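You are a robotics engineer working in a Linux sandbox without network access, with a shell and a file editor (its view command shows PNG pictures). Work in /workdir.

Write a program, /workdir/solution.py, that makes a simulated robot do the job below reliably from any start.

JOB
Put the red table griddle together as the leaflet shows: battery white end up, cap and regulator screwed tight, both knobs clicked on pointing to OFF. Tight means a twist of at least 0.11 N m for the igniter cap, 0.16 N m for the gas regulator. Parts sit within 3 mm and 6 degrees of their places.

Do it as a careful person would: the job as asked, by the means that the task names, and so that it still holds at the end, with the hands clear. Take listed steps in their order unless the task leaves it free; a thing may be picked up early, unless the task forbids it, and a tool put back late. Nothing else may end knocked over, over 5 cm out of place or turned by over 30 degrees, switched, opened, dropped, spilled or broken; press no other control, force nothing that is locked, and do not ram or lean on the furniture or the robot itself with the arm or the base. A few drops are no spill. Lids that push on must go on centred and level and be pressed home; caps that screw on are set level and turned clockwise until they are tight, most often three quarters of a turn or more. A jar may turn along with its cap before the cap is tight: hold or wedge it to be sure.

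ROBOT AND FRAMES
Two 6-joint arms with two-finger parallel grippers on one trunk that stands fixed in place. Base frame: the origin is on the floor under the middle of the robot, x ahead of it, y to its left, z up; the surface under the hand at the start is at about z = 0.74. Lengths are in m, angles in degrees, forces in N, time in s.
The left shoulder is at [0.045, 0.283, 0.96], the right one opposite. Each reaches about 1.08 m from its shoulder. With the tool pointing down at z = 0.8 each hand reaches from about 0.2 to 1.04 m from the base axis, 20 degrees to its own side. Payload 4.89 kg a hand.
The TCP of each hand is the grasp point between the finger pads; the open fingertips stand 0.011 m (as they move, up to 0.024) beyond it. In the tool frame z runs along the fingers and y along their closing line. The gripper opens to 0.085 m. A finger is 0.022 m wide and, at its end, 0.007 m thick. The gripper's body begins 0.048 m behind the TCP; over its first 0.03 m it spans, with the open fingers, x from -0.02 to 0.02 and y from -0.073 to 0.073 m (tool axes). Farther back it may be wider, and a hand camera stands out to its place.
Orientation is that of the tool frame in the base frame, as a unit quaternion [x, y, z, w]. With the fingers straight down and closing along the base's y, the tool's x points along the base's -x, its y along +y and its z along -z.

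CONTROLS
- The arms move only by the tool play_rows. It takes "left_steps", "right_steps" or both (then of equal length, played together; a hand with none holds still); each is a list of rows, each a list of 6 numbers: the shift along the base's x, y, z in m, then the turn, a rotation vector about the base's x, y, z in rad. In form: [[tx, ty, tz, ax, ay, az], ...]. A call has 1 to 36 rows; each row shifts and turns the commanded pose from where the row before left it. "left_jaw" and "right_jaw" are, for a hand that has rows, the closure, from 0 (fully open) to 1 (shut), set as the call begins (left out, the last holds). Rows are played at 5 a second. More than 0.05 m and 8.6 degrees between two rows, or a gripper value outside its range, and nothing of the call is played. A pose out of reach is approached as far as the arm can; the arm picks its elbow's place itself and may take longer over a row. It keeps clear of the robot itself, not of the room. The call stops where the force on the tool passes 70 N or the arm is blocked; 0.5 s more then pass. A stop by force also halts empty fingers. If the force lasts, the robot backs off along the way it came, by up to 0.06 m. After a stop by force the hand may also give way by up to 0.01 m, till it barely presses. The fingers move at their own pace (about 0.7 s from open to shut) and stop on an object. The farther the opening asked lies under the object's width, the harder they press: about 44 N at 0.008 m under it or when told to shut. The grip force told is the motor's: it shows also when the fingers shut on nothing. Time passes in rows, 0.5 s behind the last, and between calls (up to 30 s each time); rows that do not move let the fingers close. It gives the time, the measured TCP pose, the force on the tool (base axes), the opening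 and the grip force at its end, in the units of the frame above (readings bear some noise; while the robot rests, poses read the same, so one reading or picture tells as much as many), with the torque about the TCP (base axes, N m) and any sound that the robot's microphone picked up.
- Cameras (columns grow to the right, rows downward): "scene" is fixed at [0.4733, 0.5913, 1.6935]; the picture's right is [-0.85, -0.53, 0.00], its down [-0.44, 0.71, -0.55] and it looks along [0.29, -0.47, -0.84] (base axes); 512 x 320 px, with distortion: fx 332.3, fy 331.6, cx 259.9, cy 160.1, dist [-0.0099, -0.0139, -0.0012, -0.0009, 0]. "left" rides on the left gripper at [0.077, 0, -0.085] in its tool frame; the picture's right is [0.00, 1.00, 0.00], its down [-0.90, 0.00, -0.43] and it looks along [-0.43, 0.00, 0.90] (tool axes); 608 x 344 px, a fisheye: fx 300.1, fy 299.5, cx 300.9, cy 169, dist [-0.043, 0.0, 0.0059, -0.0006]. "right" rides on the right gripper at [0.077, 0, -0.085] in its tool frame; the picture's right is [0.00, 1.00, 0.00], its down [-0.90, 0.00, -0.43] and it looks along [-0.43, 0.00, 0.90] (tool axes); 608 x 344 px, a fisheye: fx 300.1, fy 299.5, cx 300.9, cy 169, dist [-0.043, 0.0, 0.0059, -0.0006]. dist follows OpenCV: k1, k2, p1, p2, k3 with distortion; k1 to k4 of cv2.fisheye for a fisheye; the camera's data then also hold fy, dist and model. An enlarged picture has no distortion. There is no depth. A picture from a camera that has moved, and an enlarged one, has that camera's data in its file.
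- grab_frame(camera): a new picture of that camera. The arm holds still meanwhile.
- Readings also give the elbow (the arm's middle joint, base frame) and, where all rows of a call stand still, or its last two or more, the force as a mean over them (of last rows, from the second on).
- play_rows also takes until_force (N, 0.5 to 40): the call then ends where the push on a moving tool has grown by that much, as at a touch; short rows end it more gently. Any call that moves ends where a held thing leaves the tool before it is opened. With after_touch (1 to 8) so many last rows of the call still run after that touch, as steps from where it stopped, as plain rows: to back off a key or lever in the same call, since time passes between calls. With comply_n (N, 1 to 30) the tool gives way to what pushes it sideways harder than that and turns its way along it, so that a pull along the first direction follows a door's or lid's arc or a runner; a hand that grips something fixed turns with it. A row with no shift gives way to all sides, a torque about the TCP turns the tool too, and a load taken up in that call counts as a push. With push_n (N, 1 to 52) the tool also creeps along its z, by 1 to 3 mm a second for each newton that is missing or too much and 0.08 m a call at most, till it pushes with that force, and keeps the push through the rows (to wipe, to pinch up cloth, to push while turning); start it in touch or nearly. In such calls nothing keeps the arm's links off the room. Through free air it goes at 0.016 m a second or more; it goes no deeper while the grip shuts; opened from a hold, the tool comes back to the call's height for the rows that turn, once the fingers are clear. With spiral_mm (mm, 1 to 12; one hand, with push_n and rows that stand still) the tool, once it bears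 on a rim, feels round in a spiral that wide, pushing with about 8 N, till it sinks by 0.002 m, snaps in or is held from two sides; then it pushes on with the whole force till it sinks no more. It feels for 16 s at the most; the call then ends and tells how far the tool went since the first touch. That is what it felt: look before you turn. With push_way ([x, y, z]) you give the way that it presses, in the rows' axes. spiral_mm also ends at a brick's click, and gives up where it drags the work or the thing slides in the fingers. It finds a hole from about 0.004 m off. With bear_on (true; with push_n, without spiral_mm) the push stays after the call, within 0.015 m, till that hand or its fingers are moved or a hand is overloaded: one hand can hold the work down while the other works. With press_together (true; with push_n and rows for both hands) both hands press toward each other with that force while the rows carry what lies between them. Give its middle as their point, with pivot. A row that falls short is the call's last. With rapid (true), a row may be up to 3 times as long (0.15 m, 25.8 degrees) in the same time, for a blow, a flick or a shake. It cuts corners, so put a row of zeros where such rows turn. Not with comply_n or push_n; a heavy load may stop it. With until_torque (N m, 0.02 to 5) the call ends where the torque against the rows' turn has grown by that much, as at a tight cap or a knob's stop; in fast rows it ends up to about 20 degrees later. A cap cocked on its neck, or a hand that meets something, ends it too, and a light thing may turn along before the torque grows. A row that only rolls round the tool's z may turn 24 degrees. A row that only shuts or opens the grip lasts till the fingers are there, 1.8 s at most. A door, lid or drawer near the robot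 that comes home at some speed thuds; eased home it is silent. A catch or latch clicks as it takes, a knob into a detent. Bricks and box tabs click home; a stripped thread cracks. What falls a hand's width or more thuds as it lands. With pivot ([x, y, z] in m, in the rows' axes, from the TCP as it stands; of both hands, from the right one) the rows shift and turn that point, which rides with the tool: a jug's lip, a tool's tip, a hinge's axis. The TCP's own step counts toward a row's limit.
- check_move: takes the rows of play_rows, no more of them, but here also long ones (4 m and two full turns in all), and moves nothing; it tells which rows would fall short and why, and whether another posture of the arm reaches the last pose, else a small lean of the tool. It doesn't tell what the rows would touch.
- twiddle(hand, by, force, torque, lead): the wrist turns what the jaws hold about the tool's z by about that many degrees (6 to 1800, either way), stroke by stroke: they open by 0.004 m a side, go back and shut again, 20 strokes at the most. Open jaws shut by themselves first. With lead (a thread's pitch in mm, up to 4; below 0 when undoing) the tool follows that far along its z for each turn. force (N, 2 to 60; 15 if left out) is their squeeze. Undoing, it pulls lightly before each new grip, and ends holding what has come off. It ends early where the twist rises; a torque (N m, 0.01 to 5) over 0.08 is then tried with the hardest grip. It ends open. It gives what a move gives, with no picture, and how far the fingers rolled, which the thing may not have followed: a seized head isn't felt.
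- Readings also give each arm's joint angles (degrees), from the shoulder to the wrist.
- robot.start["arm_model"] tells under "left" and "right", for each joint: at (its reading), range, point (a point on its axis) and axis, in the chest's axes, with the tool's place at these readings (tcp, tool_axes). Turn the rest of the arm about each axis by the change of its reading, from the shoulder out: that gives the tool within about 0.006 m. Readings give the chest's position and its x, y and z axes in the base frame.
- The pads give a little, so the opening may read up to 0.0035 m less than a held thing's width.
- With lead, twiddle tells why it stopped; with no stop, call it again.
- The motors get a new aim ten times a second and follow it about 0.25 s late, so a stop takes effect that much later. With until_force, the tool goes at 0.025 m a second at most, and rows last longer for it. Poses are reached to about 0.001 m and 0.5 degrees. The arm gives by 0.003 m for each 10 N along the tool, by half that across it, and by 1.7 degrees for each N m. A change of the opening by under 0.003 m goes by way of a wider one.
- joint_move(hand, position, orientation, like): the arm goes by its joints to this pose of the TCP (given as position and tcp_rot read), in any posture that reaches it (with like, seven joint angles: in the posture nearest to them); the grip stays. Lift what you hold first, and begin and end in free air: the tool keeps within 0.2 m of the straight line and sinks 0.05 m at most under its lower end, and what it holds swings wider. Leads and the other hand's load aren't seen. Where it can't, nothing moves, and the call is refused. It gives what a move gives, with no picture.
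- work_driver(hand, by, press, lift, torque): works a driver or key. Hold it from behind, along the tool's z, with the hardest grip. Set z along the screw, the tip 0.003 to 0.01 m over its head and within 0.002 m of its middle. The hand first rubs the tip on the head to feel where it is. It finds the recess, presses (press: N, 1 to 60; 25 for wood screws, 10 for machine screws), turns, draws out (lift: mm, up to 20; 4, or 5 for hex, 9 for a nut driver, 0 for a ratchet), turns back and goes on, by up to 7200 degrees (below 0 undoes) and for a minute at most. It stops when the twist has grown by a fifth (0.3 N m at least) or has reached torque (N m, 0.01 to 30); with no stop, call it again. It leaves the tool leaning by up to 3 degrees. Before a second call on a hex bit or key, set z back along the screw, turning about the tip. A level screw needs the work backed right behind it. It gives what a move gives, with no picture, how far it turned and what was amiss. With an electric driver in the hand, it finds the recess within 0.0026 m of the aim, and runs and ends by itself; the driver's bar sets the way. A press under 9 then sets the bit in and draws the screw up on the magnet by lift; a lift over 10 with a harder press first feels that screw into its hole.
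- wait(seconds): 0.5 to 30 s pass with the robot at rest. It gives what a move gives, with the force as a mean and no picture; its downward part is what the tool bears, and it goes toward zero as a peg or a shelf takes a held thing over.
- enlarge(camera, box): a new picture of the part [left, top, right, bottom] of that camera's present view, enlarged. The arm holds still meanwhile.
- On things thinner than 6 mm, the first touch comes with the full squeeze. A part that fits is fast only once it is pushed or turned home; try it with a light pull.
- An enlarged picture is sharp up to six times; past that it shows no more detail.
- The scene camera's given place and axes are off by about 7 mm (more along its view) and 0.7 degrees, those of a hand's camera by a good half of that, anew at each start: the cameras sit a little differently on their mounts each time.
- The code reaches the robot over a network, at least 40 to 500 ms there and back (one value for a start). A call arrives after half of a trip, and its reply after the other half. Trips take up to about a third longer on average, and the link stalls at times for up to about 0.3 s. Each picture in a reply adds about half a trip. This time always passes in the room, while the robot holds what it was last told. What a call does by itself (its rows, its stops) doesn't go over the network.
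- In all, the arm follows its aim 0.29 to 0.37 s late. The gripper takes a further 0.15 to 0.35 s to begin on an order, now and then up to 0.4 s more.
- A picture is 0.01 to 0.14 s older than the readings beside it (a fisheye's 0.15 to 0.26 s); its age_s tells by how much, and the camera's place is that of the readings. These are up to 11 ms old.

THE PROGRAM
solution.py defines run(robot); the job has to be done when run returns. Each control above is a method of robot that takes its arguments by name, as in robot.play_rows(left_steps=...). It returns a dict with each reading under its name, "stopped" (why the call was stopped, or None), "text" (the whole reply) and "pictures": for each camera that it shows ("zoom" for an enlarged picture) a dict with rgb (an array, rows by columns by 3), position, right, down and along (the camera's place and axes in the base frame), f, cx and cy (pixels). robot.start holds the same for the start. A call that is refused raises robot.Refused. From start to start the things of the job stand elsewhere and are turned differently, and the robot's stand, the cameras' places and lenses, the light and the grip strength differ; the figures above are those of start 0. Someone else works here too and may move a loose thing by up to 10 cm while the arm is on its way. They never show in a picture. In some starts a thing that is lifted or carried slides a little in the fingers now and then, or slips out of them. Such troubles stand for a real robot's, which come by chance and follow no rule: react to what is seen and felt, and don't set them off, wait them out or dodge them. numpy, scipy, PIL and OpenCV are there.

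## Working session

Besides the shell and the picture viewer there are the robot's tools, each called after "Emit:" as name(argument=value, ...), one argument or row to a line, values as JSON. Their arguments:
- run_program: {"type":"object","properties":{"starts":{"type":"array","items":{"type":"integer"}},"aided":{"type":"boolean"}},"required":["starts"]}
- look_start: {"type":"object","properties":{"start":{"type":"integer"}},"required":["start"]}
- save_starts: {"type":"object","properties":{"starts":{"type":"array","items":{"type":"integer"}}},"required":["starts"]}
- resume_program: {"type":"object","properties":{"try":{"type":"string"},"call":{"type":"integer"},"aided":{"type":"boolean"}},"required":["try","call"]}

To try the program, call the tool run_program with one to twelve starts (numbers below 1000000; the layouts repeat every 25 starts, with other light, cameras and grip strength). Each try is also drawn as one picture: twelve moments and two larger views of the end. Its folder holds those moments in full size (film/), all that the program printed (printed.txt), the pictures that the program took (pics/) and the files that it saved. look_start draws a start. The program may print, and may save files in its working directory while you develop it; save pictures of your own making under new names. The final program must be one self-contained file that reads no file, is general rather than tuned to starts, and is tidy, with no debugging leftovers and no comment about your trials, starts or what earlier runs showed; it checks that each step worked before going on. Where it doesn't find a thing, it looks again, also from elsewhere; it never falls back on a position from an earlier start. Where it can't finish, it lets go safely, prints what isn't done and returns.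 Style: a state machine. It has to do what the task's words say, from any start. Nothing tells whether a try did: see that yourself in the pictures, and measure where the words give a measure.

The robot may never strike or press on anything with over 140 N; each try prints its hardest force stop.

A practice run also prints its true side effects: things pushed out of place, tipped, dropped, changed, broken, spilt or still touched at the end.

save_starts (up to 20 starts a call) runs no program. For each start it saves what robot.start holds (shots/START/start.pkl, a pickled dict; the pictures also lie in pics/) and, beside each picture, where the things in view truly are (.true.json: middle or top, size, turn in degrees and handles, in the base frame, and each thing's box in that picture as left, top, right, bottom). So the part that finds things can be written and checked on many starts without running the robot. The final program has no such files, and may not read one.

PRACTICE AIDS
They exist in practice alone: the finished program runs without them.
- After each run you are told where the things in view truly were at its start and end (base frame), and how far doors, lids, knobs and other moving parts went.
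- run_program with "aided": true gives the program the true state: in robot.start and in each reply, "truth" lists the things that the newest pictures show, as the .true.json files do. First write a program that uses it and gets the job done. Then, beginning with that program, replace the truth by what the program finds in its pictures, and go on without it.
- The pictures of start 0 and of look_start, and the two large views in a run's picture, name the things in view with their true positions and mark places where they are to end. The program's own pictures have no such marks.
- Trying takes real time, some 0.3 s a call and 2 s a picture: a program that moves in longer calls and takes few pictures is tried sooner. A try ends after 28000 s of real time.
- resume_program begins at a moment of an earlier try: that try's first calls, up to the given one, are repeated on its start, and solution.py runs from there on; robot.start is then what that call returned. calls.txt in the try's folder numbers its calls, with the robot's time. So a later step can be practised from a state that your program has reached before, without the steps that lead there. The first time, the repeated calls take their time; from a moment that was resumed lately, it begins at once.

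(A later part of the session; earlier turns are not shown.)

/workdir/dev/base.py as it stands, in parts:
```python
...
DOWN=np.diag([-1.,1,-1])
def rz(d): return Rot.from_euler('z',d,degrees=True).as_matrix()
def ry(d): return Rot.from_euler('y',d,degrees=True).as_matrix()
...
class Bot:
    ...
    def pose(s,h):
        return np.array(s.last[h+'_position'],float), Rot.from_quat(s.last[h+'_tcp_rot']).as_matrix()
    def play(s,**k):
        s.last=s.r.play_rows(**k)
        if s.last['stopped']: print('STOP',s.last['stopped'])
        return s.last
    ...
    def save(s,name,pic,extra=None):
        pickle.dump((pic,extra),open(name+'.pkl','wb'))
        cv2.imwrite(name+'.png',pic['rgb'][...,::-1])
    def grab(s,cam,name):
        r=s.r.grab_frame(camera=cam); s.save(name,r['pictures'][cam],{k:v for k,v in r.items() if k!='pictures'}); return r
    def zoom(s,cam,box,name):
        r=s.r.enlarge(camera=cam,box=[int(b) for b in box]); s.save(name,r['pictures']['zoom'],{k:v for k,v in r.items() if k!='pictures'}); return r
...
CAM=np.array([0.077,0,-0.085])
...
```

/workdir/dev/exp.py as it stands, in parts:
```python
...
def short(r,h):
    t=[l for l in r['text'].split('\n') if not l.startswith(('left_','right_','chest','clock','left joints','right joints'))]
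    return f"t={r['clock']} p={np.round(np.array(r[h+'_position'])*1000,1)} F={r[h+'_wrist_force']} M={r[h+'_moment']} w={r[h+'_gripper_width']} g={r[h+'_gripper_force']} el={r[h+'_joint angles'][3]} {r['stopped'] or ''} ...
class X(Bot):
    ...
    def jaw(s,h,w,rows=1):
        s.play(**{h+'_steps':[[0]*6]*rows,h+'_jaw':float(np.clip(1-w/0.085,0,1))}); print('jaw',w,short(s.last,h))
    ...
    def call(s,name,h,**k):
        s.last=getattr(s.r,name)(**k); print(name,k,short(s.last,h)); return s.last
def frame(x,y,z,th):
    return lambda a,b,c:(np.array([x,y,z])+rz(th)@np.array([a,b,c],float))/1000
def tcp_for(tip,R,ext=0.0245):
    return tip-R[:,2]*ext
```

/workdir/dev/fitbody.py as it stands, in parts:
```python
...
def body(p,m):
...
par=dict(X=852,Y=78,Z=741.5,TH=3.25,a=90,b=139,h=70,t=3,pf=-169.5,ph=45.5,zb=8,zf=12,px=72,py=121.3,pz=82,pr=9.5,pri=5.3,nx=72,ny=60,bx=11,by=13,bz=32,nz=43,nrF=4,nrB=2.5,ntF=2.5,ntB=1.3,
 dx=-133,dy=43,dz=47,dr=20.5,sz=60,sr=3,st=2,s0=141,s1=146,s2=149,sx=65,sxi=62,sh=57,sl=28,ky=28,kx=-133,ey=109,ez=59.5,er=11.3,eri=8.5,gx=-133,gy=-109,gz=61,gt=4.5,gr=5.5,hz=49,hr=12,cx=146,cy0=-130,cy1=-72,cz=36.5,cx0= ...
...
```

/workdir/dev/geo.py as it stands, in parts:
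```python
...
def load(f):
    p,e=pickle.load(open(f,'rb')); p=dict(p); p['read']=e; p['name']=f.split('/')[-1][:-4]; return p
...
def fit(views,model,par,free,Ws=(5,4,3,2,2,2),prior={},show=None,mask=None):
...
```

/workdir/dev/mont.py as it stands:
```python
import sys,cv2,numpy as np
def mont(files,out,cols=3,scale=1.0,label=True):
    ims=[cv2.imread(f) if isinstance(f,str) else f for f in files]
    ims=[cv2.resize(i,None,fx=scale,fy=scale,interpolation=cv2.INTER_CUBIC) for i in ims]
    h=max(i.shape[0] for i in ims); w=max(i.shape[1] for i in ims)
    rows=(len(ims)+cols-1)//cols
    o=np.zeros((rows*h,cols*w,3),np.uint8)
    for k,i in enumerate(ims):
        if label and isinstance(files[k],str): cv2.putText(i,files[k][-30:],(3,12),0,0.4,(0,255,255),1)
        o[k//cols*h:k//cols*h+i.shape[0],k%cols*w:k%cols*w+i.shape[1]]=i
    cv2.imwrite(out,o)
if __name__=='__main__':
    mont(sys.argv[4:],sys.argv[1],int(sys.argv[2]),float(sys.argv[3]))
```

```bash
cd /workdir; head -16 runs/006_start0/printed.txt; d=runs/006_start0; python3 dev/mont.py dev/m.png 3 1 $d/{plate_pre,plate_held,plate_up,plate_scene,guard_held,body_held}.png
```

```text
  fine  0 [ 0.28 -1.09  0.5 ] [0.   0.   0.29]
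  fine  1 [-0.82  0.51  0.5 ] [ 0.    0.   -0.19]
  fine  2 [ 0.08 -0.29 -0.5 ] [ 0.    0.   -0.19]
  fine  0 [-0.12  0.51 -1.  ] [0.   0.   0.46]
  fine  1 [ 0.38  0.11 -0.3 ] [ 0.    0.   -0.19]
  fine  2 [-0.02 -0.39  0.8 ] [ 0.    0.   -0.19]
jaw 0 t=13.7 p=[813.  436.3 786.5] F=[-0.1, -0.5, 0.4] M=[0.0, 0.0, 0.09] w=0.0033 g=40.3 el=75.9  
wait {'seconds': 1} t=15.6 p=[813.  436.3 786.5] F=[-0.5, -1.0, -0.3] M=[0.03, 0.01, 0.06] w=0.0033 g=40.4 el=75.9  
lift t=17.6 p=[813.5 435.3 792.6] F=[-0.3, -0.7, -5.7] M=[-0.09, -0.45, 0.0] w=0.0033 g=40.5 el=76.4  
lift t=19.6 p=[813.6 435.5 802.7] F=[-0.3, -0.2, -6.4] M=[-0.03, -0.51, 0.03] w=0.0033 g=40.0 el=75.4  
lift t=21.1 p=[814.  436.2 811.4] F=[-0.4, 0.2, -6.5] M=[-0.04, -0.49, 0.0] w=0.0033 g=40.7 el=75.0  
lift t=22.6 p=[813.5 436.6 819. ] F=[-0.5, 0.0, -6.5] M=[-0.04, -0.5, 0.03] w=0.0033 g=39.8 el=74.9  
wait {'seconds': 1} t=24.5 p=[813.5 436.7 819. ] F=[0.5, 0.1, -6.8] M=[-0.05, -0.5, 0.03] w=0.0033 g=40.2 el=74.9  
down t=28.0 p=[814.2 436.7 788.6] F=[-0.3, -0.8, -2.8] M=[0.34, -0.22, -0.12] w=0.0033 g=39.9 el=75.3  
jaw 0.02 t=29.6 p=[813.7 436.6 787.3] F=[0.5, -0.5, -0.1] M=[0.02, 0.02, 0.0] w=0.0199 g=0.1 el=76.1  
 t=31.3 p=[812.4 436.9 876.3] F=[0.7, 0.2, 0.5] M=[-0.02, -0.01, 0.0] w=0.0199 g=0.0 el=72.8  
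```

View /workdir/dev/m.png

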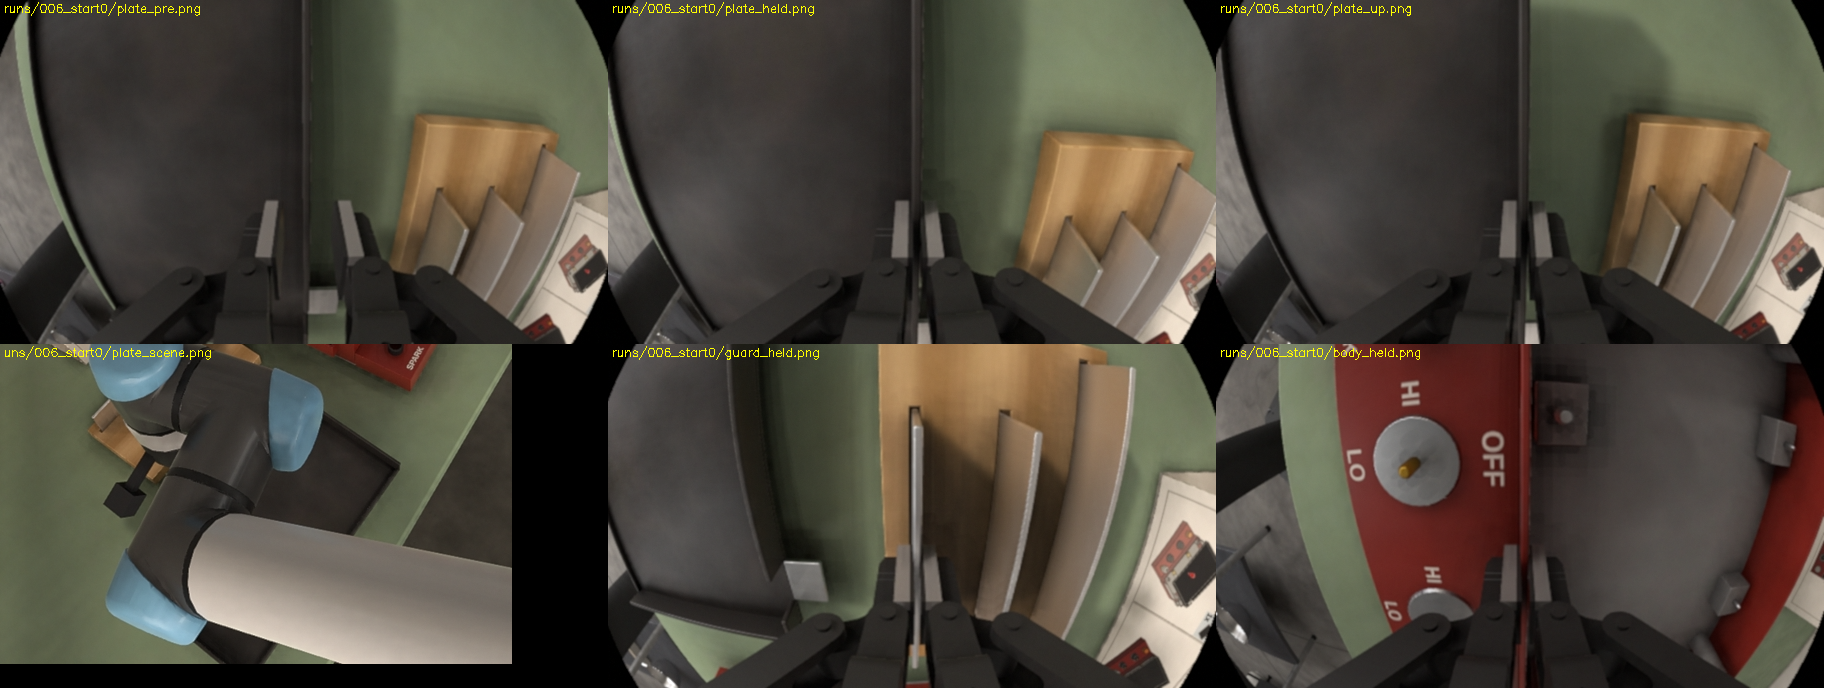

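```bash
cd /workdir; cat dev/base.py dev/exp.py > solution.py; cat >> solution.py <<'E'
def run(robot):
    b=X(robot); h='left'
    p=np.array([0.78,0.15,0.90]); R=DOWN
    cmd=b.pose(h)[0].copy()
    def show(tag):
        p1,R1=b.pose(h); print(tag,b.last['clock'],'meas-cmd',np.round((p1-cmd)*1000,1),'meas',np.round((p1-p)*1000,1),np.round(np.degrees(Rot.from_matrix(R1@R.T).as_rotvec()),2))
    def mv(d,n=1,z=0):
        nonlocal cmd
        cmd=cmd+np.array(d); b.play(left_steps=[[float(x)/n for x in d]+[0,0,0]]*n+[[0]*6]*z); show(f'mv {np.round(np.array(d)*1000,1)} n{n} z{z}')
    def wait(t): b.last=robot.wait(seconds=t); show('wait')
    mv(p-cmd,10); wait(0.5); wait(1); mv([0,0,0]); mv([0,0,0])
    for i in range(4): mv([0.0003,0,0])
    for i in range(4): mv([-0.0003,0,0])
    wait(1)
    for i in range(3): mv([0,0,-0.0005])
    for i in range(3): mv([0,0,0.0005])
    for i in range(3): mv([0,0.001,0])
    for i in range(3): mv([0,-0.001,0])
    for k in range(2):
        mv([0,0,0.03],2); wait(1); mv([0,0,-0.03],2); wait(1)
    for k in range(2):
        mv([0,0,0.03],2,4); mv([0,0,-0.03],10,4)
    for k in range(2):
        mv([0.1,0,0],3,4); mv([-0.1,0,0],3,4); mv([0,0.1,0],3,4); mv([0,-0.1,0],3,4)
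E
```

```text
(no output)
```

Emit:
run_program(
  starts=[0],
  aided=true,
)

```text
start 0: the program ran to its end; ended at 82 s after 46 calls; force stops 0; side effects: none; picture: runs/007_start0/film.png
truly, at the start (base frame, m): table griddle body middle [0.84, 0.076, 0.781], turned -87.0 degrees; burner tube middle [0.78, -0.115, 0.749], turned -90.0 degrees; burner tube middle [0.774, -0.185, 0.749], turned -92.0 degrees; igniter battery middle [0.899, -0.192, 0.771], turned -94.0 degrees; short wind guard middle [0.886, 0.366, 0.772], turned -93.0 degrees; short wind guard middle [0.926, 0.364, 0.772], turned -93.0 degrees; long wind guard middle [0.966, 0.361, 0.772], turned -93.0 degrees; drip cup middle [1.0, -0.214, 0.76], turned -90.0 degrees; small cooking plate middle [0.736, 0.441, 0.759], turned -93.0 degrees; control knob middle [0.787, -0.248, 0.75], turned -86.0 degrees; control knob middle [0.731, -0.345, 0.75], turned -88.0 degrees; igniter cap middle [0.94, -0.247, 0.75], turned -98.0 degrees; gas regulator middle [0.937, -0.323, 0.765], turned -85.0 degrees; battery holder middle [0.899, -0.192, 0.75], turned -94.0 degrees; orange napkin middle [0.725, -0.641, 0.746]
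truly, at the end (base frame, m): table griddle body middle [0.84, 0.076, 0.781], turned -87.0 degrees; burner tube middle [0.78, -0.115, 0.749], turned -90.0 degrees; burner tube middle [0.774, -0.185, 0.749], turned -92.0 degrees; igniter battery middle [0.899, -0.192, 0.771], turned -94.0 degrees; short wind guard middle [0.886, 0.366, 0.772], turned -93.0 degrees; short wind guard middle [0.926, 0.364, 0.772], turned -93.0 degrees; long wind guard middle [0.966, 0.361, 0.772], turned -93.0 degrees; drip cup middle [1.0, -0.214, 0.76], turned -90.0 degrees; small cooking plate middle [0.736, 0.441, 0.759], turned -93.0 degrees; control knob middle [0.787, -0.248, 0.75], turned -86.0 degrees; control knob middle [0.731, -0.345, 0.75], turned -88.0 degrees; igniter cap middle [0.94, -0.247, 0.75], turned -98.0 degrees; gas regulator middle [0.937, -0.323, 0.765], turned -85.0 degrees; guard block middle [0.926, 0.364, 0.75], turned -93.0 degrees; battery holder middle [0.899, -0.192, 0.75], turned -94.0 degrees; leaflet middle [1.163, 0.183, 0.873], turned -88.0 degrees
meas-cmd [-0.4  0.5 -0.2] meas [-0.4  0.5 -1.2] [0. 0. 0.]
mv [0.  0.  0.5] n1 z0 27.2 meas-cmd [0.5 1.2 0.3] meas [ 0.5  1.2 -0.2] [0. 0. 0.]
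mv [0.  0.  0.5] n1 z0 28.5 meas-cmd [-0.4  0.6 -0.2] meas [-0.4  0.6 -0.2] [ 0.    0.   -0.11]
mv [0. 1. 0.] n1 z0 29.8 meas-cmd [-0.1  1.  -0.3] meas [-0.1  2.  -0.3] [0. 0. 0.]
mv [0. 1. 0.] n1 z0 31.1 meas-cmd [0.1 1.1 0. ] meas [0.1 3.1 0. ] [0. 0. 0.]
mv [0. 1. 0.] n1 z0 32.3 meas-cmd [0.1 0.2 0. ] meas [0.1 3.2 0. ] [0. 0. 0.]
mv [ 0. -1.  0.] n1 z0 33.6 meas-cmd [-0.1 -0.1  0. ] meas [-0.1  1.9  0. ] [0. 0. 0.]
mv [ 0. -1.  0.] n1 z0 34.8 meas-cmd [ 0.4  0.1 -0.3] meas [ 0.4  1.1 -0.3] [0. 0. 0.]
mv [ 0. -1.  0.] n1 z0 36.1 meas-cmd [0.  0.7 0.8] meas [0.  0.7 0.8] [ 0.    0.   -0.11]
mv [ 0.  0. 30.] n2 z0 37.6 meas-cmd [-1.2  0.2  0.7] meas [-1.2  0.2 30.7] [0. 0. 0.]
wait 39.5 meas-cmd [-1.2  0.3  0.6] meas [-1.2  0.3 30.6] [0. 0. 0.]
mv [  0.   0. -30.] n2 z0 41.0 meas-cmd [-0.8  0.9 -0.1] meas [-0.8  0.9 -0.1] [0. 0. 0.]
wait 42.9 meas-cmd [-0.9  0.9 -0.2] meas [-0.9  0.9 -0.2] [0. 0. 0.]
mv [ 0.  0. 30.] n2 z0 44.4 meas-cmd [-0.5  1.3  0.3] meas [-0.5  1.3 30.3] [0. 0. 0.]
wait 46.3 meas-cmd [-0.4  1.3  0.2] meas [-0.4  1.3 30.2] [0. 0. 0.]
mv [  0.   0. -30.] n2 z0 47.8 meas-cmd [0.6 1.  1.2] meas [0.6 1.  1.2] [0. 0. 0.]
wait 49.7 meas-cmd [0.4 1.  1. ] meas [0.4 1.  1. ] [ 0.    0.   -0.11]
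mv [ 0.  0. 30.] n2 z4 52.0 meas-cmd [0.7 0.4 0.9] meas [ 0.7  0.4 30.9] [0. 0. 0.]
mv [  0.   0. -30.] n10 z4 55.9 meas-cmd [0.2 0.6 0.6] meas [0.2 0.6 0.6] [0. 0. 0.]
mv [ 0.  0. 30.] n2 z4 58.1 meas-cmd [ 0.3 -0.3  0. ] meas [ 0.3 -0.3 30. ] [0. 0. 0.]
mv [  0.   0. -30.] n10 z4 62.0 meas-cmd [-0.1  0.6  0.9] meas [-0.1  0.6  0.9] [0. 0. 0.]
mv [100.   0.   0.] n3 z4 64.5 meas-cmd [-1.2 -0.2  0. ] meas [98.8 -0.2  0. ] [ 0.    0.   -0.11]
mv [-100.    0.    0.] n3 z4 66.9 meas-cmd [-1.9  0.2 -0.7] meas [-1.9  0.2 -0.7] [0. 0. 0.]
mv [  0. 100.   0.] n3 z4 69.4 meas-cmd [-0.7  0.8  1. ] meas [ -0.7 100.8   1. ] [ 0.    0.   -0.11]
mv [   0. -100.    0.] n3 z4 71.8 meas-cmd [-1.   0.2  0. ] meas [-1.   0.2  0. ] [0. 0. 0.]
mv [100.   0.   0.] n3 z4 74.3 meas-cmd [-0.2  1.   0.2] meas [99.8  1.   0.2] [0. 0. 0.]
mv [-100.    0.    0.] n3 z4 76.8 meas-cmd [-0.7 -0.1 -0.1] meas [-0.7 -0.1 -0.1] [ 0.    0.   -0.11]
mv [  0. 100.   0.] n3 z4 79.3 meas-cmd [-0.2  0.3  0.3] meas [ -0.2 100.3   0.3] [ 0.    0.   -0.11]
mv [   0. -100.    0.] n3 z4 81.8 meas-cmd [-1.9  0.4  0.6] meas [-1.9  0.4  0.6] [ 0.    0.   -0.11]
```

```bash
cd /workdir; head -14 runs/007_start0/printed.txt
```

```text
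mv [ 271.2  -85.3 -152. ] n10 z0 2.9 meas-cmd [-0.2  1.8 -0.3] meas [-0.2  1.8 -0.3] [ 0.    0.11 -0.11]
wait 4.3 meas-cmd [-0.3  2.1 -0.3] meas [-0.3  2.1 -0.3] [0. 0. 0.]
wait 6.2 meas-cmd [-0.3  2.1 -0.3] meas [-0.3  2.1 -0.3] [0. 0. 0.]
mv [0 0 0] n1 z0 7.5 meas-cmd [-0.3  2.1 -0.3] meas [-0.3  2.1 -0.3] [0. 0. 0.]
mv [0 0 0] n1 z0 8.8 meas-cmd [-0.3  2.1 -0.3] meas [-0.3  2.1 -0.3] [0. 0. 0.]
mv [0.3 0.  0. ] n1 z0 10.0 meas-cmd [-0.6  2.1 -0.3] meas [-0.3  2.1 -0.3] [0. 0. 0.]
mv [0.3 0.  0. ] n1 z0 11.3 meas-cmd [-0.3  1.  -0.3] meas [ 0.3  1.  -0.3] [ 0.    0.   -0.11]
mv [0.3 0.  0. ] n1 z0 12.6 meas-cmd [-0.6  1.1 -0.3] meas [ 0.3  1.1 -0.3] [0. 0. 0.]
mv [0.3 0.  0. ] n1 z0 13.8 meas-cmd [-0.9  1.1 -0.3] meas [ 0.3  1.1 -0.3] [0. 0. 0.]
mv [-0.3  0.   0. ] n1 z0 15.1 meas-cmd [-0.6  1.1 -0.3] meas [ 0.3  1.1 -0.3] [0. 0. 0.]
mv [-0.3  0.   0. ] n1 z0 16.3 meas-cmd [ 0.3  0.3 -0.4] meas [ 0.9  0.3 -0.4] [0. 0. 0.]
mv [-0.3  0.   0. ] n1 z0 17.6 meas-cmd [-0.3 -0.3 -0.2] meas [ 0.  -0.3 -0.2] [0. 0. 0.]
mv [-0.3  0.   0. ] n1 z0 18.9 meas-cmd [0.1 1.2 0.7] meas [0.1 1.2 0.7] [0. 0. 0.]
wait 20.9 meas-cmd [0.  0.9 0.5] meas [0.  0.9 0.5] [0. 0. 0.]
```

```bash
cd /workdir; cat > dev/chk.py <<'E'
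from geo import *
import glob
for h,pat in (('right',['bodyR*','burner*','reg*','batt*']),('left',['bodyL*','guard*','plate*'])):
    for f in sum([sorted(glob.glob('/workdir/runs/005_start0/'+p+'.pkl')) for p in pat],[]):
        p=load(f); e=p['read']
        if h+'_position' not in e: print(f,e); break
        R=Rot.from_quat(e[h+'_tcp_rot']).as_matrix(); A=np.array([p['right'],p['down'],p['along']]).T
        print(p['name'],np.round(R.T@(p['position']-e[h+'_position'])*1000,2),np.round(Rot.from_matrix(R.T@A).as_euler('xyz',degrees=True),2))
E
python3 dev/chk.py; python3 - <<'E'
import pickle,numpy as np
from scipy.spatial.transform import Rotation as Rot
for i in range(12):
    s=pickle.load(open(f'/workdir/shots/{i}/start.pkl','rb'))
    for h in ['left','right']:
        p=s['pictures'][h];R=Rot.from_quat(s[h+'_tcp_rot']).as_matrix(); A=np.array([p['right'],p['down'],p['along']]).T
        print(i,h,s[h+'_position'],np.round(R.T@(p['position']-s[h+'_position'])*1000,2),np.round(Rot.from_matrix(R.T@A).as_euler('xyz',degrees=True),2),p['f'],p['fy'],p['cx'],p['cy'],p['dist'],p['rgb'].shape, s['chest position'], s['arm_model'][h]['point'][0])
E
```

```text
/workdir/runs/005_start0/bodyR_0.pkl {'stopped': None, 'text': '1.62 times; it has an f, cx and cy of its own', '1.62 times; it has an f, cx and cy of its own': ''}
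/workdir/runs/005_start0/bodyL_0.pkl {'stopped': None, 'text': '1.62 times; it has an f, cx and cy of its own', '1.62 times; it has an f, cx and cy of its own': ''}
0 left [0.5088, 0.2353, 1.052] [ 76.8  -0.8 -85.1] [-2.554e+01  1.000e-02  9.008e+01] 300.1 299.5 300.9 169.0 [-0.043   0.      0.0059 -0.0006] (344, 608, 3) [0.0001, 0.0001, 0.9599] [0.06, 0.42, 0.0]
0 right [0.6967, -0.3463, 1.0136] [ 75.83   0.86 -84.66] [-2.553e+01  5.000e-02  9.005e+01] 300.1 299.5 300.9 169.0 [-0.043   0.      0.0059 -0.0006] (344, 608, 3) [0.0001, 0.0001, 0.9599] [0.06, -0.42, 0.0]
1 left [0.5243, 0.1984, 1.1027] [ 77.6  -0.1 -85. ] [-2.544e+01  6.000e-02  9.005e+01] 300.1 299.5 300.9 169.0 [-0.043   0.      0.0059 -0.0006] (344, 608, 3) [-0.0001, 0.0001, 0.9601] [0.06, 0.42, 0.0]
1 right [0.6207, -0.2686, 1.0754] [ 76.7  -0.9 -84.2] [-2.547e+01  6.000e-02  9.006e+01] 300.1 299.5 300.9 169.0 [-0.043   0.      0.0059 -0.0006] (344, 608, 3) [-0.0001, 0.0001, 0.9601] [0.06, -0.42, 0.0]
2 left [0.6439, 0.2553, 1.0069] [ 76.    0.8 -85.3] [-2.550e+01 -6.000e-02  9.006e+01] 300.1 299.5 300.9 169.0 [-0.043   0.      0.0059 -0.0006] (344, 608, 3) [-0.0001, 0.0, 0.96] [0.06, 0.42, 0.0]
2 right [0.6154, -0.3194, 1.0906] [ 78.3   0.1 -84.4] [-2.549e+01 -5.000e-02  9.006e+01] 300.1 299.5 300.9 169.0 [-0.043   0.      0.0059 -0.0006] (344, 608, 3) [-0.0001, 0.0, 0.96] [0.06, -0.42, 0.0]
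3 left [0.6227, 0.1858, 1.0648] [ 77.4   0.9 -84.8] [-2.549e+01  6.000e-02  9.008e+01] 300.1 299.5 300.9 169.0 [-0.043   0.      0.0059 -0.0006] (344, 608, 3) [-0.0001, 0.0001, 0.9601] [0.06, 0.42, 0.0]
3 right [0.6293, -0.2287, 1.0792] [ 77.3  -1.  -84.4] [-2.549e+01  6.000e-02  9.008e+01] 300.1 299.5 300.9 169.0 [-0.043   0.      0.0059 -0.0006] (344, 608, 3) [-0.0001, 0.0001, 0.9601] [0.06, -0.42, 0.0]
4 left [0.6225, 0.2815, 1.0768] [ 77.5   0.  -84.9] [-25.46  -0.    90.05] 300.1 299.5 300.9 169.0 [-0.043   0.      0.0059 -0.0006] (344, 608, 3) [-0.0, 0.0, 0.9602] [0.06, 0.42, 0.0]
4 right [0.6132, -0.3121, 1.0373] [ 76.   -0.9 -84.1] [-2.544e+01  2.000e-02  9.006e+01] 300.1 299.5 300.9 169.0 [-0.043   0.      0.0059 -0.0006] (344, 608, 3) [-0.0, 0.0, 0.9602] [0.06, -0.42, 0.0]
5 left [0.6138, 0.2827, 1.0173] [ 76.4   0.2 -84.9] [-2.542e+01 -2.000e-02  8.999e+01] 300.1 299.5 300.9 169.0 [-0.043   0.      0.0059 -0.0006] (344, 608, 3) [-0.0002, 0.0, 0.9601] [0.06, 0.42, 0.0]
5 right [0.6086, -0.225, 1.0408] [ 77.7   1.5 -84.3] [-2.541e+01  1.000e-02  8.999e+01] 300.1 299.5 300.9 169.0 [-0.043   0.      0.0059 -0.0006] (344, 608, 3) [-0.0002, 0.0, 0.9601] [0.06, -0.42, 0.0]
6 left [0.6108, 0.2431, 1.0446] [ 76.7  -0.6 -84.9] [-2.550e+01  2.000e-02  9.001e+01] 300.1 299.5 300.9 169.0 [-0.043   0.      0.0059 -0.0006] (344, 608, 3) [-0.0, 0.0001, 0.9598] [0.06, 0.42, 0.0]
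6 right [0.6916, -0.3759, 1.0081] [ 76.     1.33 -84.4 ] [-2.553e+01  5.000e-02  9.002e+01] 300.1 299.5 300.9 169.0 [-0.043   0.      0.0059 -0.0006] (344, 608, 3) [-0.0, 0.0001, 0.9598] [0.06, -0.42, 0.0]
7 left [0.6345, 0.2663, 1.0608] [ 75.7   0.2 -84.9] [-2.549e+01 -1.000e-02  9.003e+01] 300.1 299.5 300.9 169.0 [-0.043   0.      0.0059 -0.0006] (344, 608, 3) [-0.0001, 0.0001, 0.9602] [0.06, 0.42, 0.0]
7 right [0.5667, -0.262, 1.107] [ 78.3   1.2 -84.2] [-25.49   0.    90.02] 300.1 299.5 300.9 169.0 [-0.043   0.      0.0059 -0.0006] (344, 608, 3) [-0.0001, 0.0001, 0.9602] [0.06, -0.42, 0.0]
8 left [0.5732, 0.2448, 1.0054] [ 77.5   0.6 -84.8] [-2.547e+01 -8.000e-02  8.997e+01] 300.1 299.5 300.9 169.0 [-0.043   0.      0.0059 -0.0006] (344, 608, 3) [-0.0, -0.0, 0.9599] [0.06, 0.42, 0.0]
8 right [0.5966, -0.2102, 1.0799] [ 76.6  -1.7 -84.5] [-2.548e+01 -7.000e-02  9.001e+01] 300.1 299.5 300.9 169.0 [-0.043   0.      0.0059 -0.0006] (344, 608, 3) [-0.0, -0.0, 0.9599] [0.06, -0.42, 0.0]
9 left [0.5351, 0.1672, 1.0863] [ 76.3   0.4 -84.9] [-2.553e+01 -5.000e-02  8.992e+01] 300.1 299.5 300.9 169.0 [-0.043   0.      0.0059 -0.0006] (344, 608, 3) [0.0002, 0.0, 0.96] [0.06, 0.42, 0.0]
9 right [0.6902, -0.3745, 1.069] [ 78.8    0.33 -84.2 ] [-2.553e+01 -7.000e-02  8.990e+01] 300.1 299.5 300.9 169.0 [-0.043   0.      0.0059 -0.0006] (344, 608, 3) [0.0002, 0.0, 0.96] [0.06, -0.42, 0.0]
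10 left [0.5116, 0.2292, 1.089] [ 77.3   -0.55 -84.6 ] [-2.55e+01 -2.00e-02  8.99e+01] 300.1 299.5 300.9 169.0 [-0.043   0.      0.0059 -0.0006] (344, 608, 3) [-0.0001, -0.0, 0.9601] [0.06, 0.42, 0.0]
10 right [0.6924, -0.3784, 1.0076] [ 7.59e+01  3.00e-02 -8.44e+01] [-2.554e+01 -2.000e-02  8.999e+01] 300.1 299.5 300.9 169.0 [-0.043   0.      0.0059 -0.0006] (344, 608, 3) [-0.0001, -0.0, 0.9601] [0.06, -0.42, 0.0]
11 left [0.6747, 0.2652, 1.0512] [ 77.2  -0.7 -85. ] [-2.549e+01 -4.000e-02  9.005e+01] 300.1 299.5 300.9 169.0 [-0.043   0.      0.0059 -0.0006] (344, 608, 3) [-0.0, 0.0, 0.96] [0.06, 0.42, 0.0]
11 right [0.5203, -0.2083, 1.085] [ 7.57e+01 -5.00e-02 -8.43e+01] [-2.551e+01  2.000e-02  8.995e+01] 300.1 299.5 300.9 169.0 [-0.043   0.      0.0059 -0.0006] (344, 608, 3) [-0.0, 0.0, 0.96] [0.06, -0.42, 0.0]
```

```bash
cd /workdir; cat dev/base.py dev/exp.py > solution.py; cat >> solution.py <<'E'
def run(robot):
    b=X(robot); h='left'
    p=np.array([0.76,0.12,0.87]); R=DOWN
    cmd=b.pose(h)[0].copy(); k=0
    def mv(d,n=1,z=0):
        nonlocal cmd,k
        cmd=cmd+np.array(d); b.play(left_steps=[[float(x)/n for x in d]+[0,0,0]]*n+[[0]*6]*z)
        r=robot.enlarge(camera=h,box=[170,0,430,200]); b.save(f'mv{k:02d}',r['pictures']['zoom'],dict(b.last,cmd=cmd.copy())); k+=1
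    mv(p-cmd,10)
    for i in range(4): mv([0.0003,0,0])
    for i in range(3): mv([-0.0004,0,0])
    for i in range(2): mv([0,0.0005,0])
    for i in range(2): mv([0,-0.0005,0])
    for i in range(2): mv([0,0,0.02],2); mv([0,0,-0.02],2)
    mv([0.02,0,0],2); mv([-0.02,0,0],2); mv([0,0.02,0],2); mv([0,-0.02,0],2)
E
cat > dev/chk.py <<'E'
from fitbody import *
par.update(json.load(open('/workdir/dev/body.json')))
par.update(a=90,b=140,h=70,t=3,pf=-170,ph=46,zb=12,zf=16,px=72,py=122,pr=9,pri=5,nx=72,ny=60,bx=11,by=14,bz=34,dx=-133,dy=42.5,dz=48,dr=19,s0=143,s1=148,s2=151,sx=65,sxi=62,sh=56,ey=110,gy=-110,kx=-133,gx=-133,er=10,eri=8,ez=58,cx=146,ct=4,cy0=-132,cy1=-71,cz=38,nrB=2.3,ntB=1)
par.update(X=852.2,Y=76.3,Z=740.9,TH=3.17,L0=-1.79,L1=1.45,L2=2.0,L3=-2.17,L4=-5.62,L5=0.68)
import io,contextlib
for f in sorted(glob.glob('/workdir/runs/008_start0/mv*.pkl')):
    p=load(f); e=p['read']; q=dict(par)
    with contextlib.redirect_stdout(io.StringIO()): fit([(p,'L')],body,q,['X','Y','Z'],Ws=(6,4,3,2))
    cam=(p['position']-e['cmd']-DOWN@CAM)*1000
    print(p['name'],'tcp-cmd',np.round((np.array(e['left_position'])-e['cmd'])*1000,1),'cam-cmd',np.round(cam,1),'body by cam',np.round([q['X']-852.2,q['Y']-76.3,q['Z']-740.9],2),'true-cmd',np.round(cam-[q['X']-852.2,q['Y']-76.3,q['Z']-740.9],2),np.round(p['along'],4),np.round(p['right'],4))
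E
```

```text
(no output)
```

Emit:
run_program(
  starts=[0],
  aided=true,
)

```text
start 0: the program ran to its end; ended at 42 s after 40 calls; force stops 0; side effects: none; picture: runs/008_start0/film.png
truly, at the start (base frame, m): table griddle body middle [0.84, 0.076, 0.781], turned -87.0 degrees; burner tube middle [0.78, -0.115, 0.749], turned -90.0 degrees; burner tube middle [0.774, -0.185, 0.749], turned -92.0 degrees; igniter battery middle [0.899, -0.192, 0.771], turned -94.0 degrees; short wind guard middle [0.886, 0.366, 0.772], turned -93.0 degrees; short wind guard middle [0.926, 0.364, 0.772], turned -93.0 degrees; long wind guard middle [0.966, 0.361, 0.772], turned -93.0 degrees; drip cup middle [1.0, -0.214, 0.76], turned -90.0 degrees; small cooking plate middle [0.736, 0.441, 0.759], turned -93.0 degrees; control knob middle [0.787, -0.248, 0.75], turned -86.0 degrees; control knob middle [0.731, -0.345, 0.75], turned -88.0 degrees; igniter cap middle [0.94, -0.247, 0.75], turned -98.0 degrees; gas regulator middle [0.937, -0.323, 0.765], turned -85.0 degrees; battery holder middle [0.899, -0.192, 0.75], turned -94.0 degrees; orange napkin middle [0.725, -0.641, 0.746]
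truly, at the end (base frame, m): table griddle body middle [0.84, 0.076, 0.781], turned -87.0 degrees; burner tube middle [0.78, -0.115, 0.749], turned -90.0 degrees; burner tube middle [0.774, -0.185, 0.749], turned -92.0 degrees; igniter battery middle [0.899, -0.192, 0.771], turned -94.0 degrees; short wind guard middle [0.886, 0.366, 0.772], turned -93.0 degrees; short wind guard middle [0.926, 0.364, 0.772], turned -93.0 degrees; long wind guard middle [0.966, 0.361, 0.772], turned -93.0 degrees; drip cup middle [1.0, -0.214, 0.76], turned -90.0 degrees; small cooking plate middle [0.736, 0.441, 0.759], turned -93.0 degrees; control knob middle [0.787, -0.248, 0.75], turned -86.0 degrees; control knob middle [0.731, -0.345, 0.75], turned -88.0 degrees; igniter cap middle [0.94, -0.247, 0.75], turned -98.0 degrees; gas regulator middle [0.937, -0.323, 0.765], turned -85.0 degrees; guard block middle [0.926, 0.364, 0.75], turned -93.0 degrees; battery holder middle [0.899, -0.192, 0.75], turned -94.0 degrees; orange napkin middle [0.725, -0.641, 0.746]
```

```bash
cd /workdir; python3 dev/chk.py
```

```text
mv00 tcp-cmd [-0.4  1.5 -0.5] cam-cmd [-0.1  0.9 -0.3] body by cam [-0.25  0.12  0.15] true-cmd [ 0.15  0.78 -0.45] [ 4.312e-01 -6.000e-04 -9.023e-01] [ 0.0016  1.     -0.    ]
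mv01 tcp-cmd [-0.3  1.  -0.3] cam-cmd [ 0.3  0.2 -0.3] body by cam [-0.18  0.27 -0.02] true-cmd [ 0.48 -0.07 -0.28] [ 4.308e-01 -2.000e-04 -9.024e-01] [1.6e-03 1.0e+00 6.0e-04]
mv02 tcp-cmd [-0.5  1.  -0.2] cam-cmd [ 0.   0.3 -0.3] body by cam [-0.18  0.33 -0.05] true-cmd [ 0.18 -0.03 -0.25] [ 4.309e-01 -2.000e-04 -9.024e-01] [1.5e-03 1.0e+00 5.0e-04]
mv03 tcp-cmd [-0.8  1.  -0.2] cam-cmd [-0.3  0.3 -0.3] body by cam [-0.19  0.3  -0.02] true-cmd [-0.11 -0.   -0.28] [ 4.309e-01 -2.000e-04 -9.024e-01] [1.5e-03 1.0e+00 5.0e-04]
mv04 tcp-cmd [-1.1  1.  -0.2] cam-cmd [-0.6  0.3 -0.3] body by cam [-0.18  0.28  0.02] true-cmd [-0.42  0.02 -0.32] [ 4.309e-01 -2.000e-04 -9.024e-01] [1.5e-03 1.0e+00 5.0e-04]
mv05 tcp-cmd [-0.7  1.  -0.3] cam-cmd [-0.2  0.3 -0.3] body by cam [-0.2   0.28 -0.01] true-cmd [-0.    0.02 -0.29] [ 4.309e-01 -2.000e-04 -9.024e-01] [1.5e-03 1.0e+00 5.0e-04]
mv06 tcp-cmd [-0.3  1.  -0.2] cam-cmd [ 0.2  0.3 -0.3] body by cam [-0.18  0.31 -0.05] true-cmd [ 0.38 -0.01 -0.25] [ 4.309e-01 -2.000e-04 -9.024e-01] [1.5e-03 1.0e+00 5.0e-04]
mv07 tcp-cmd [-0.7  0.5 -0.1] cam-cmd [-0.4 -0.2 -0.1] body by cam [-0.31  0.25  0.2 ] true-cmd [-0.09 -0.45 -0.3 ] [ 4.309e-01 -5.000e-04 -9.024e-01] [0.0013 1.     0.    ]
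mv08 tcp-cmd [-0.7  0.  -0.1] cam-cmd [-0.4 -0.7 -0.2] body by cam [-0.31  0.24  0.15] true-cmd [-0.09 -0.94 -0.35] [ 4.309e-01 -5.000e-04 -9.024e-01] [0.0013 1.     0.    ]
mv09 tcp-cmd [ 0.2  0.1 -0.2] cam-cmd [ 0.4 -0.7 -0.3] body by cam [-0.31  0.27 -0.  ] true-cmd [ 0.71 -0.97 -0.3 ] [ 4.311e-01 -8.000e-04 -9.023e-01] [ 1.7e-03  1.0e+00 -1.0e-04]
mv10 tcp-cmd [ 0.2  0.5 -0.2] cam-cmd [ 0.4 -0.2 -0.3] body by cam [-0.32  0.25 -0.04] true-cmd [ 0.72 -0.45 -0.26] [ 4.311e-01 -8.000e-04 -9.023e-01] [ 1.7e-03  1.0e+00 -1.0e-04]
mv11 tcp-cmd [-0.8  0.5  0. ] cam-cmd [-0.6 -0.3 -0.1] body by cam [-0.42  0.23  0.22] true-cmd [-0.18 -0.53 -0.32] [ 4.314e-01 -4.000e-04 -9.022e-01] [1.5e-03 1.0e+00 2.0e-04]
mv12 tcp-cmd [-0.7  1.7 -0.2] cam-cmd [-0.3  0.9 -0.1] body by cam [-0.28  0.2   0.46] true-cmd [-0.02  0.7  -0.56] [ 4.312e-01 -3.000e-04 -9.023e-01] [1.3e-03 1.0e+00 4.0e-04]
mv13 tcp-cmd [0.1 1.8 0.2] cam-cmd [0.3 1.3 0.2] body by cam [-0.33  0.49  0.08] true-cmd [0.63 0.81 0.12] [ 4.312e-01 -6.000e-04 -9.023e-01] [0.0015 1.     0.    ]
mv14 tcp-cmd [-1.1  1.2 -0.5] cam-cmd [-0.7  0.9  0.1] body by cam [-0.44  0.2   0.59] true-cmd [-0.26  0.7  -0.49] [ 4.313e-01 -6.000e-04 -9.022e-01] [ 1.4e-03  1.0e+00 -1.0e-04]
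mv15 tcp-cmd [0.3 0.3 0.6] cam-cmd [ 0.4 -0.3  0.4] body by cam [-0.28  0.08  0.22] true-cmd [ 0.68 -0.38  0.18] [ 4.311e-01 -7.000e-04 -9.023e-01] [0.0016 1.     0.    ]
mv16 tcp-cmd [1.  0.8 0.5] cam-cmd [0.8 0.1 0.3] body by cam [-0.42  0.1  -0.09] true-cmd [1.22 0.   0.39] [ 4.307e-01 -6.000e-04 -9.025e-01] [1.8e-03 1.0e+00 2.0e-04]
mv17 tcp-cmd [-0.4  1.2  1. ] cam-cmd [0.2 0.2 0.7] body by cam [-0.52  0.1   0.24] true-cmd [0.72 0.1  0.46] [ 4.310e-01 -5.000e-04 -9.024e-01] [1.6e-03 1.0e+00 2.0e-04]
mv18 tcp-cmd [0.9 1.1 0.9] cam-cmd [1.1 0.7 0.8] body by cam [-0.5   0.27 -0.33] true-cmd [1.6  0.43 1.13] [ 4.310e-01 -4.000e-04 -9.024e-01] [1.3e-03 1.0e+00 2.0e-04]
mv19 tcp-cmd [ 0.4  0.  -0.1] cam-cmd [ 0.5 -0.7  0.1] body by cam [-0.35  0.26  0.24] true-cmd [ 0.85 -0.96 -0.14] [ 4.313e-01 -4.000e-04 -9.022e-01] [1.5e-03 1.0e+00 2.0e-04]
```

```bash
cd /workdir
cat >> dev/exp.py <<'E'
class Y(X):
    def __init__(s,robot):
        super().__init__(robot); s.cmd={h:s.pose(h) for h in ('left','right')}
    def go(s,h,p,R=None,jaw=None,step=0.04,tag=None,**k):
        p0,R0=s.cmd[h]
        if R is None: R=R0
        d=np.array(p)-p0; rv=Rot.from_matrix(R@R0.T).as_rotvec()
        n=int(max(1,np.ceil(np.linalg.norm(d)/step),np.ceil(np.degrees(np.linalg.norm(rv))/8)))
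        row=list(map(float,np.r_[d,rv]/n))
        while n>0:
            m=min(n,36); n-=m
            a={h+'_steps':[row]*m}
            if jaw is not None: a[h+'_jaw']=jaw
            s.play(**a,**k)
        s.cmd[h]=(np.array(p),R) if not s.last['stopped'] else s.pose(h)
        if tag: print(tag,'err',np.round((s.pose(h)[0]-p)*1000,1),short(s.last,h))
    def fine(s,h,p,R,n=4,tag=''):
        s.go(h,p,R); out=[]
        for i in range(n):
            e=s.pose(h)[0]-p; out.append(np.round(e*1000,1))
            if np.linalg.norm(e[:2])<0.0005: break
            if i<n-1: s.go(h,s.cmd[h][0]-0.6*e*[1,1,0],R)
        print('  fine',tag,*out)
    def rel(s,h,d,**k): s.go(h,s.cmd[h][0]+np.array(d)/1000,**k)
    def sync(s,h): s.cmd[h]=s.pose(h)
    def inhand(s,h,name): s.zoom(h,[200,120,400,320],name)
E
cat dev/base.py dev/exp.py > solution.py; cat >> solution.py <<'E'
def run(robot):
    b=Y(robot); h='right'
    B=frame(852.6,77.8,739.3,3.15); up=np.array([0,0,0.001])
    def pick(tip,R,w,name,ext=0.0245):
        p=tcp_for(tip,R,ext); b.go(h,p+60*up,R,jaw=1-w/85); b.fine(h,p+2*up,R); b.go(h,b.cmd[h][0]-2*up,tag='at '+name); b.jaw(h,0); b.inhand(h,name+'_grip'); b.rel(h,(0,0,100),tag='lifted')
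    # burner
    T=frame(775.25,-183.83,739.5,-2.2); R=rz(-2.2)@ry(-15)@DOWN
    pick(T(0,0,5),R,40,'burner')
    R=rz(3.15)@ry(-15)@DOWN; p=tcp_for(B(0,-60,39),R)
    b.go(h,p+62*up,R); b.fine(h,p+12*up,R); b.grab(h,'burner_hover')
    b.rel(h,(0,0,-15),step=0.002,until_force=4,tag='seat'); b.jaw(h,0.035); b.rel(h,(0,0,90)); b.zoom(h,[150,0,450,300],'burner_done')
    # battery
    R=rz(20)@ry(-10)@DOWN; T=frame(900.3,-190.9,739.5,0)
    b.go(h,T(0,0,150),R); pick(T(0,0,45),R,35,'batt')
    R=rz(40)@ry(-10)@DOWN; p=tcp_for(B(-133,110,58+39),R)
    b.go(h,p+45*up,R); b.fine(h,p+3*up,R); b.inhand(h,'batt_hover')
    b.rel(h,(0,0,-39),step=0.003,until_force=4,tag='insert'); b.inhand(h,'batt_in'); b.jaw(h,0.03); b.inhand(h,'batt_rel'); b.rel(h,(0,0,70))
    # cap
    R=rz(10)@DOWN; T=frame(941.45,-245.8,739.5,0)
    b.go(h,T(0,0,150),R); pick(T(0,0,6),R,45,'cap',0.024)
    R=rz(60)@DOWN; p=tcp_for(B(-133,110,58+6),R,0.024)
    b.go(h,p+60*up,R); b.fine(h,p+12*up,R); b.inhand(h,'cap_hover')
    b.rel(h,(0,0,-28),step=0.002,until_force=4,tag='cap on'); b.inhand(h,'cap_on')
    for i in range(3):
        b.call('twiddle',h,hand=h,by=360,force=15,torque=0.16,lead=2.0); b.inhand(h,f'cap_tw{i}')
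        if 'tight' in b.last['text'] or 'twist' in b.last['text']: break
    b.sync(h); b.rel(h,(0,0,70))
E
```

```text
(no output)
```

Emit:
run_program(
  starts=[0],
  aided=true,
)

```text
start 0: the program ran to its end; ended at 167 s after 59 calls; force stops 0; side effects: none; picture: runs/009_start0/film.png
truly, at the start (base frame, m): table griddle body middle [0.84, 0.076, 0.781], turned -87.0 degrees; burner tube middle [0.78, -0.115, 0.749], turned -90.0 degrees; burner tube middle [0.774, -0.185, 0.749], turned -92.0 degrees; igniter battery middle [0.899, -0.192, 0.771], turned -94.0 degrees; short wind guard middle [0.886, 0.366, 0.772], turned -93.0 degrees; short wind guard middle [0.926, 0.364, 0.772], turned -93.0 degrees; long wind guard middle [0.966, 0.361, 0.772], turned -93.0 degrees; drip cup middle [1.0, -0.214, 0.76], turned -90.0 degrees; small cooking plate middle [0.736, 0.441, 0.759], turned -93.0 degrees; control knob middle [0.787, -0.248, 0.75], turned -86.0 degrees; control knob middle [0.731, -0.345, 0.75], turned -88.0 degrees; igniter cap middle [0.94, -0.247, 0.75], turned -98.0 degrees; gas regulator middle [0.937, -0.323, 0.765], turned -85.0 degrees; battery holder middle [0.899, -0.192, 0.75], turned -94.0 degrees; orange napkin middle [0.725, -0.641, 0.746]
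truly, at the end (base frame, m): table griddle body middle [0.84, 0.076, 0.781], turned -87.0 degrees; burner tube middle [0.78, -0.115, 0.749], turned -90.0 degrees; burner tube middle [0.855, 0.018, 0.783], turned -87.0 degrees; igniter battery middle [0.713, 0.179, 0.781], turned -77.0 degrees; short wind guard middle [0.886, 0.366, 0.772], turned -93.0 degrees; short wind guard middle [0.926, 0.364, 0.772], turned -93.0 degrees; long wind guard middle [0.966, 0.361, 0.772], turned -93.0 degrees; drip cup middle [1.0, -0.214, 0.76], turned -90.0 degrees; small cooking plate middle [0.736, 0.441, 0.759], turned -93.0 degrees; control knob middle [0.787, -0.248, 0.75], turned -86.0 degrees; control knob middle [0.731, -0.345, 0.75], turned -88.0 degrees; igniter cap middle [0.713, 0.179, 0.801], turned 7.0 degrees; gas regulator middle [0.937, -0.323, 0.765], turned -85.0 degrees; guard block middle [0.926, 0.364, 0.75], turned -93.0 degrees; battery holder middle [0.899, -0.192, 0.75], turned -94.0 degrees; leaflet middle [1.163, 0.183, 0.873], turned -88.0 degrees
t=26.1 p=[849.7  17.2 801.6] F=[-0.3, 0.6, 0.2] M=[0.01, 0.03, 0.01] w=0.0343 g=0.1 el=50.1  
  fine  [ 2.6 -0.   1.5] [ 0.1 -0.3  2. ]
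at batt err [ 1. -1.  1.] t=36.1 p=[ 895.7 -193.3  809.6] F=[0.4, -0.3, 0.2] M=[0.0, 0.0, 0.0] w=0.0343 g=0.1 el=57.3  
jaw 0 t=38.0 p=[ 895.7 -193.3  809.7] F=[0.3, 0.5, 0.1] M=[-0.02, -0.02, -0.01] w=0.0141 g=43.5 el=57.3  
lifted err [1.2 0.3 2.6] t=40.3 p=[ 895.9 -192.   911.2] F=[0.2, -0.2, 0.7] M=[0.03, 0.01, -0.02] w=0.0141 g=44.3 el=51.8  
  fine  [-1.2 -0.2 -0.5] [ 0.  -0.2  0.6]
insert err [-0.6 -1.1  1.1] t=50.9 p=[710.6 176.6 825.5] F=[-2.3, 1.6, 0.8] M=[0.06, 0.05, -0.01] w=0.0141 g=43.4 el=50.9  
jaw 0.03 t=53.2 p=[711.  176.4 824.9] F=[1.0, -0.2, 0.1] M=[-0.02, 0.02, -0.01] w=0.0295 g=0.0 el=51.0  
  fine  [-1.9 -1.4 -0. ] [-0.9 -1.  -0.3] [0.8 0.1 0.1] [ 0.9  0.1 -0. ]
at cap err [-0.4 -1.3 -0. ] t=67.0 p=[ 942.2 -245.7  769.5] F=[-0.7, 0.6, -0.7] M=[0.02, -0.01, -0.02] w=0.0454 g=0.0 el=28.7  
jaw 0 t=69.5 p=[ 942.2 -245.7  769.4] F=[-0.1, 1.2, 0.5] M=[-0.01, 0.05, 0.01] w=0.0272 g=43.6 el=28.7  
lifted err [-1.  -1.1  0.1] t=71.8 p=[ 941.6 -245.5  869.6] F=[-0.5, 0.1, 0.2] M=[-0.02, 0.02, -0.02] w=0.0272 g=44.1 el=20.6  
  fine  [ 2.2  0.1 -0.4] [-0.1 -0.2 -0.5]
STOP stopped in row 10 (right hand): the force on the tool changed by as much as was asked; the commanded pose now lies on the row's line, as far along as the tool got
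cap on err [-0.7 -1.4 16. ] t=81.8 p=[711.7 178.9 827.3] F=[-0.5, -0.1, 0.1] M=[0.01, -0.02, -0.01] w=0.0272 g=43.6 el=33.2 stopped in row 10 (right hand): the force on the tool changed by as much as was asked; the commanded pose now lies on the row's line, as far along as the tool got ["stopped in row 10 (right hand): the force on the tool changed by as much as was asked; the commanded pose now lies on the row's line, as far along as the tool got"]
twiddle {'hand': 'right', 'by': 360, 'force': 15, 'torque': 0.16, 'lead': 2.0} t=102.9 p=[714.2 179.1 828.2] F=[0.3, 0.1, -0.3] M=[-0.02, -0.01, 0.02] w=0.041 g=0.0 el=31.6  ['fingers rolled: 360.0', 'strokes: 3']
twiddle {'hand': 'right', 'by': 360, 'force': 15, 'torque': 0.16, 'lead': 2.0} t=134.0 p=[712.5 178.9 828.2] F=[0.5, 0.5, -0.4] M=[-0.02, -0.04, 0.01] w=0.0414 g=0.1 el=32.3  ['fingers rolled: 360.0', 'strokes: 3']
twiddle {'hand': 'right', 'by': 360, 'force': 15, 'torque': 0.16, 'lead': 2.0} t=164.6 p=[711.9 178.8 827.2] F=[0.3, -0.1, -0.6] M=[0.03, -0.01, -0.06] w=0.0414 g=0.0 el=33.0  ['fingers rolled: 360.0', 'strokes: 3']
```

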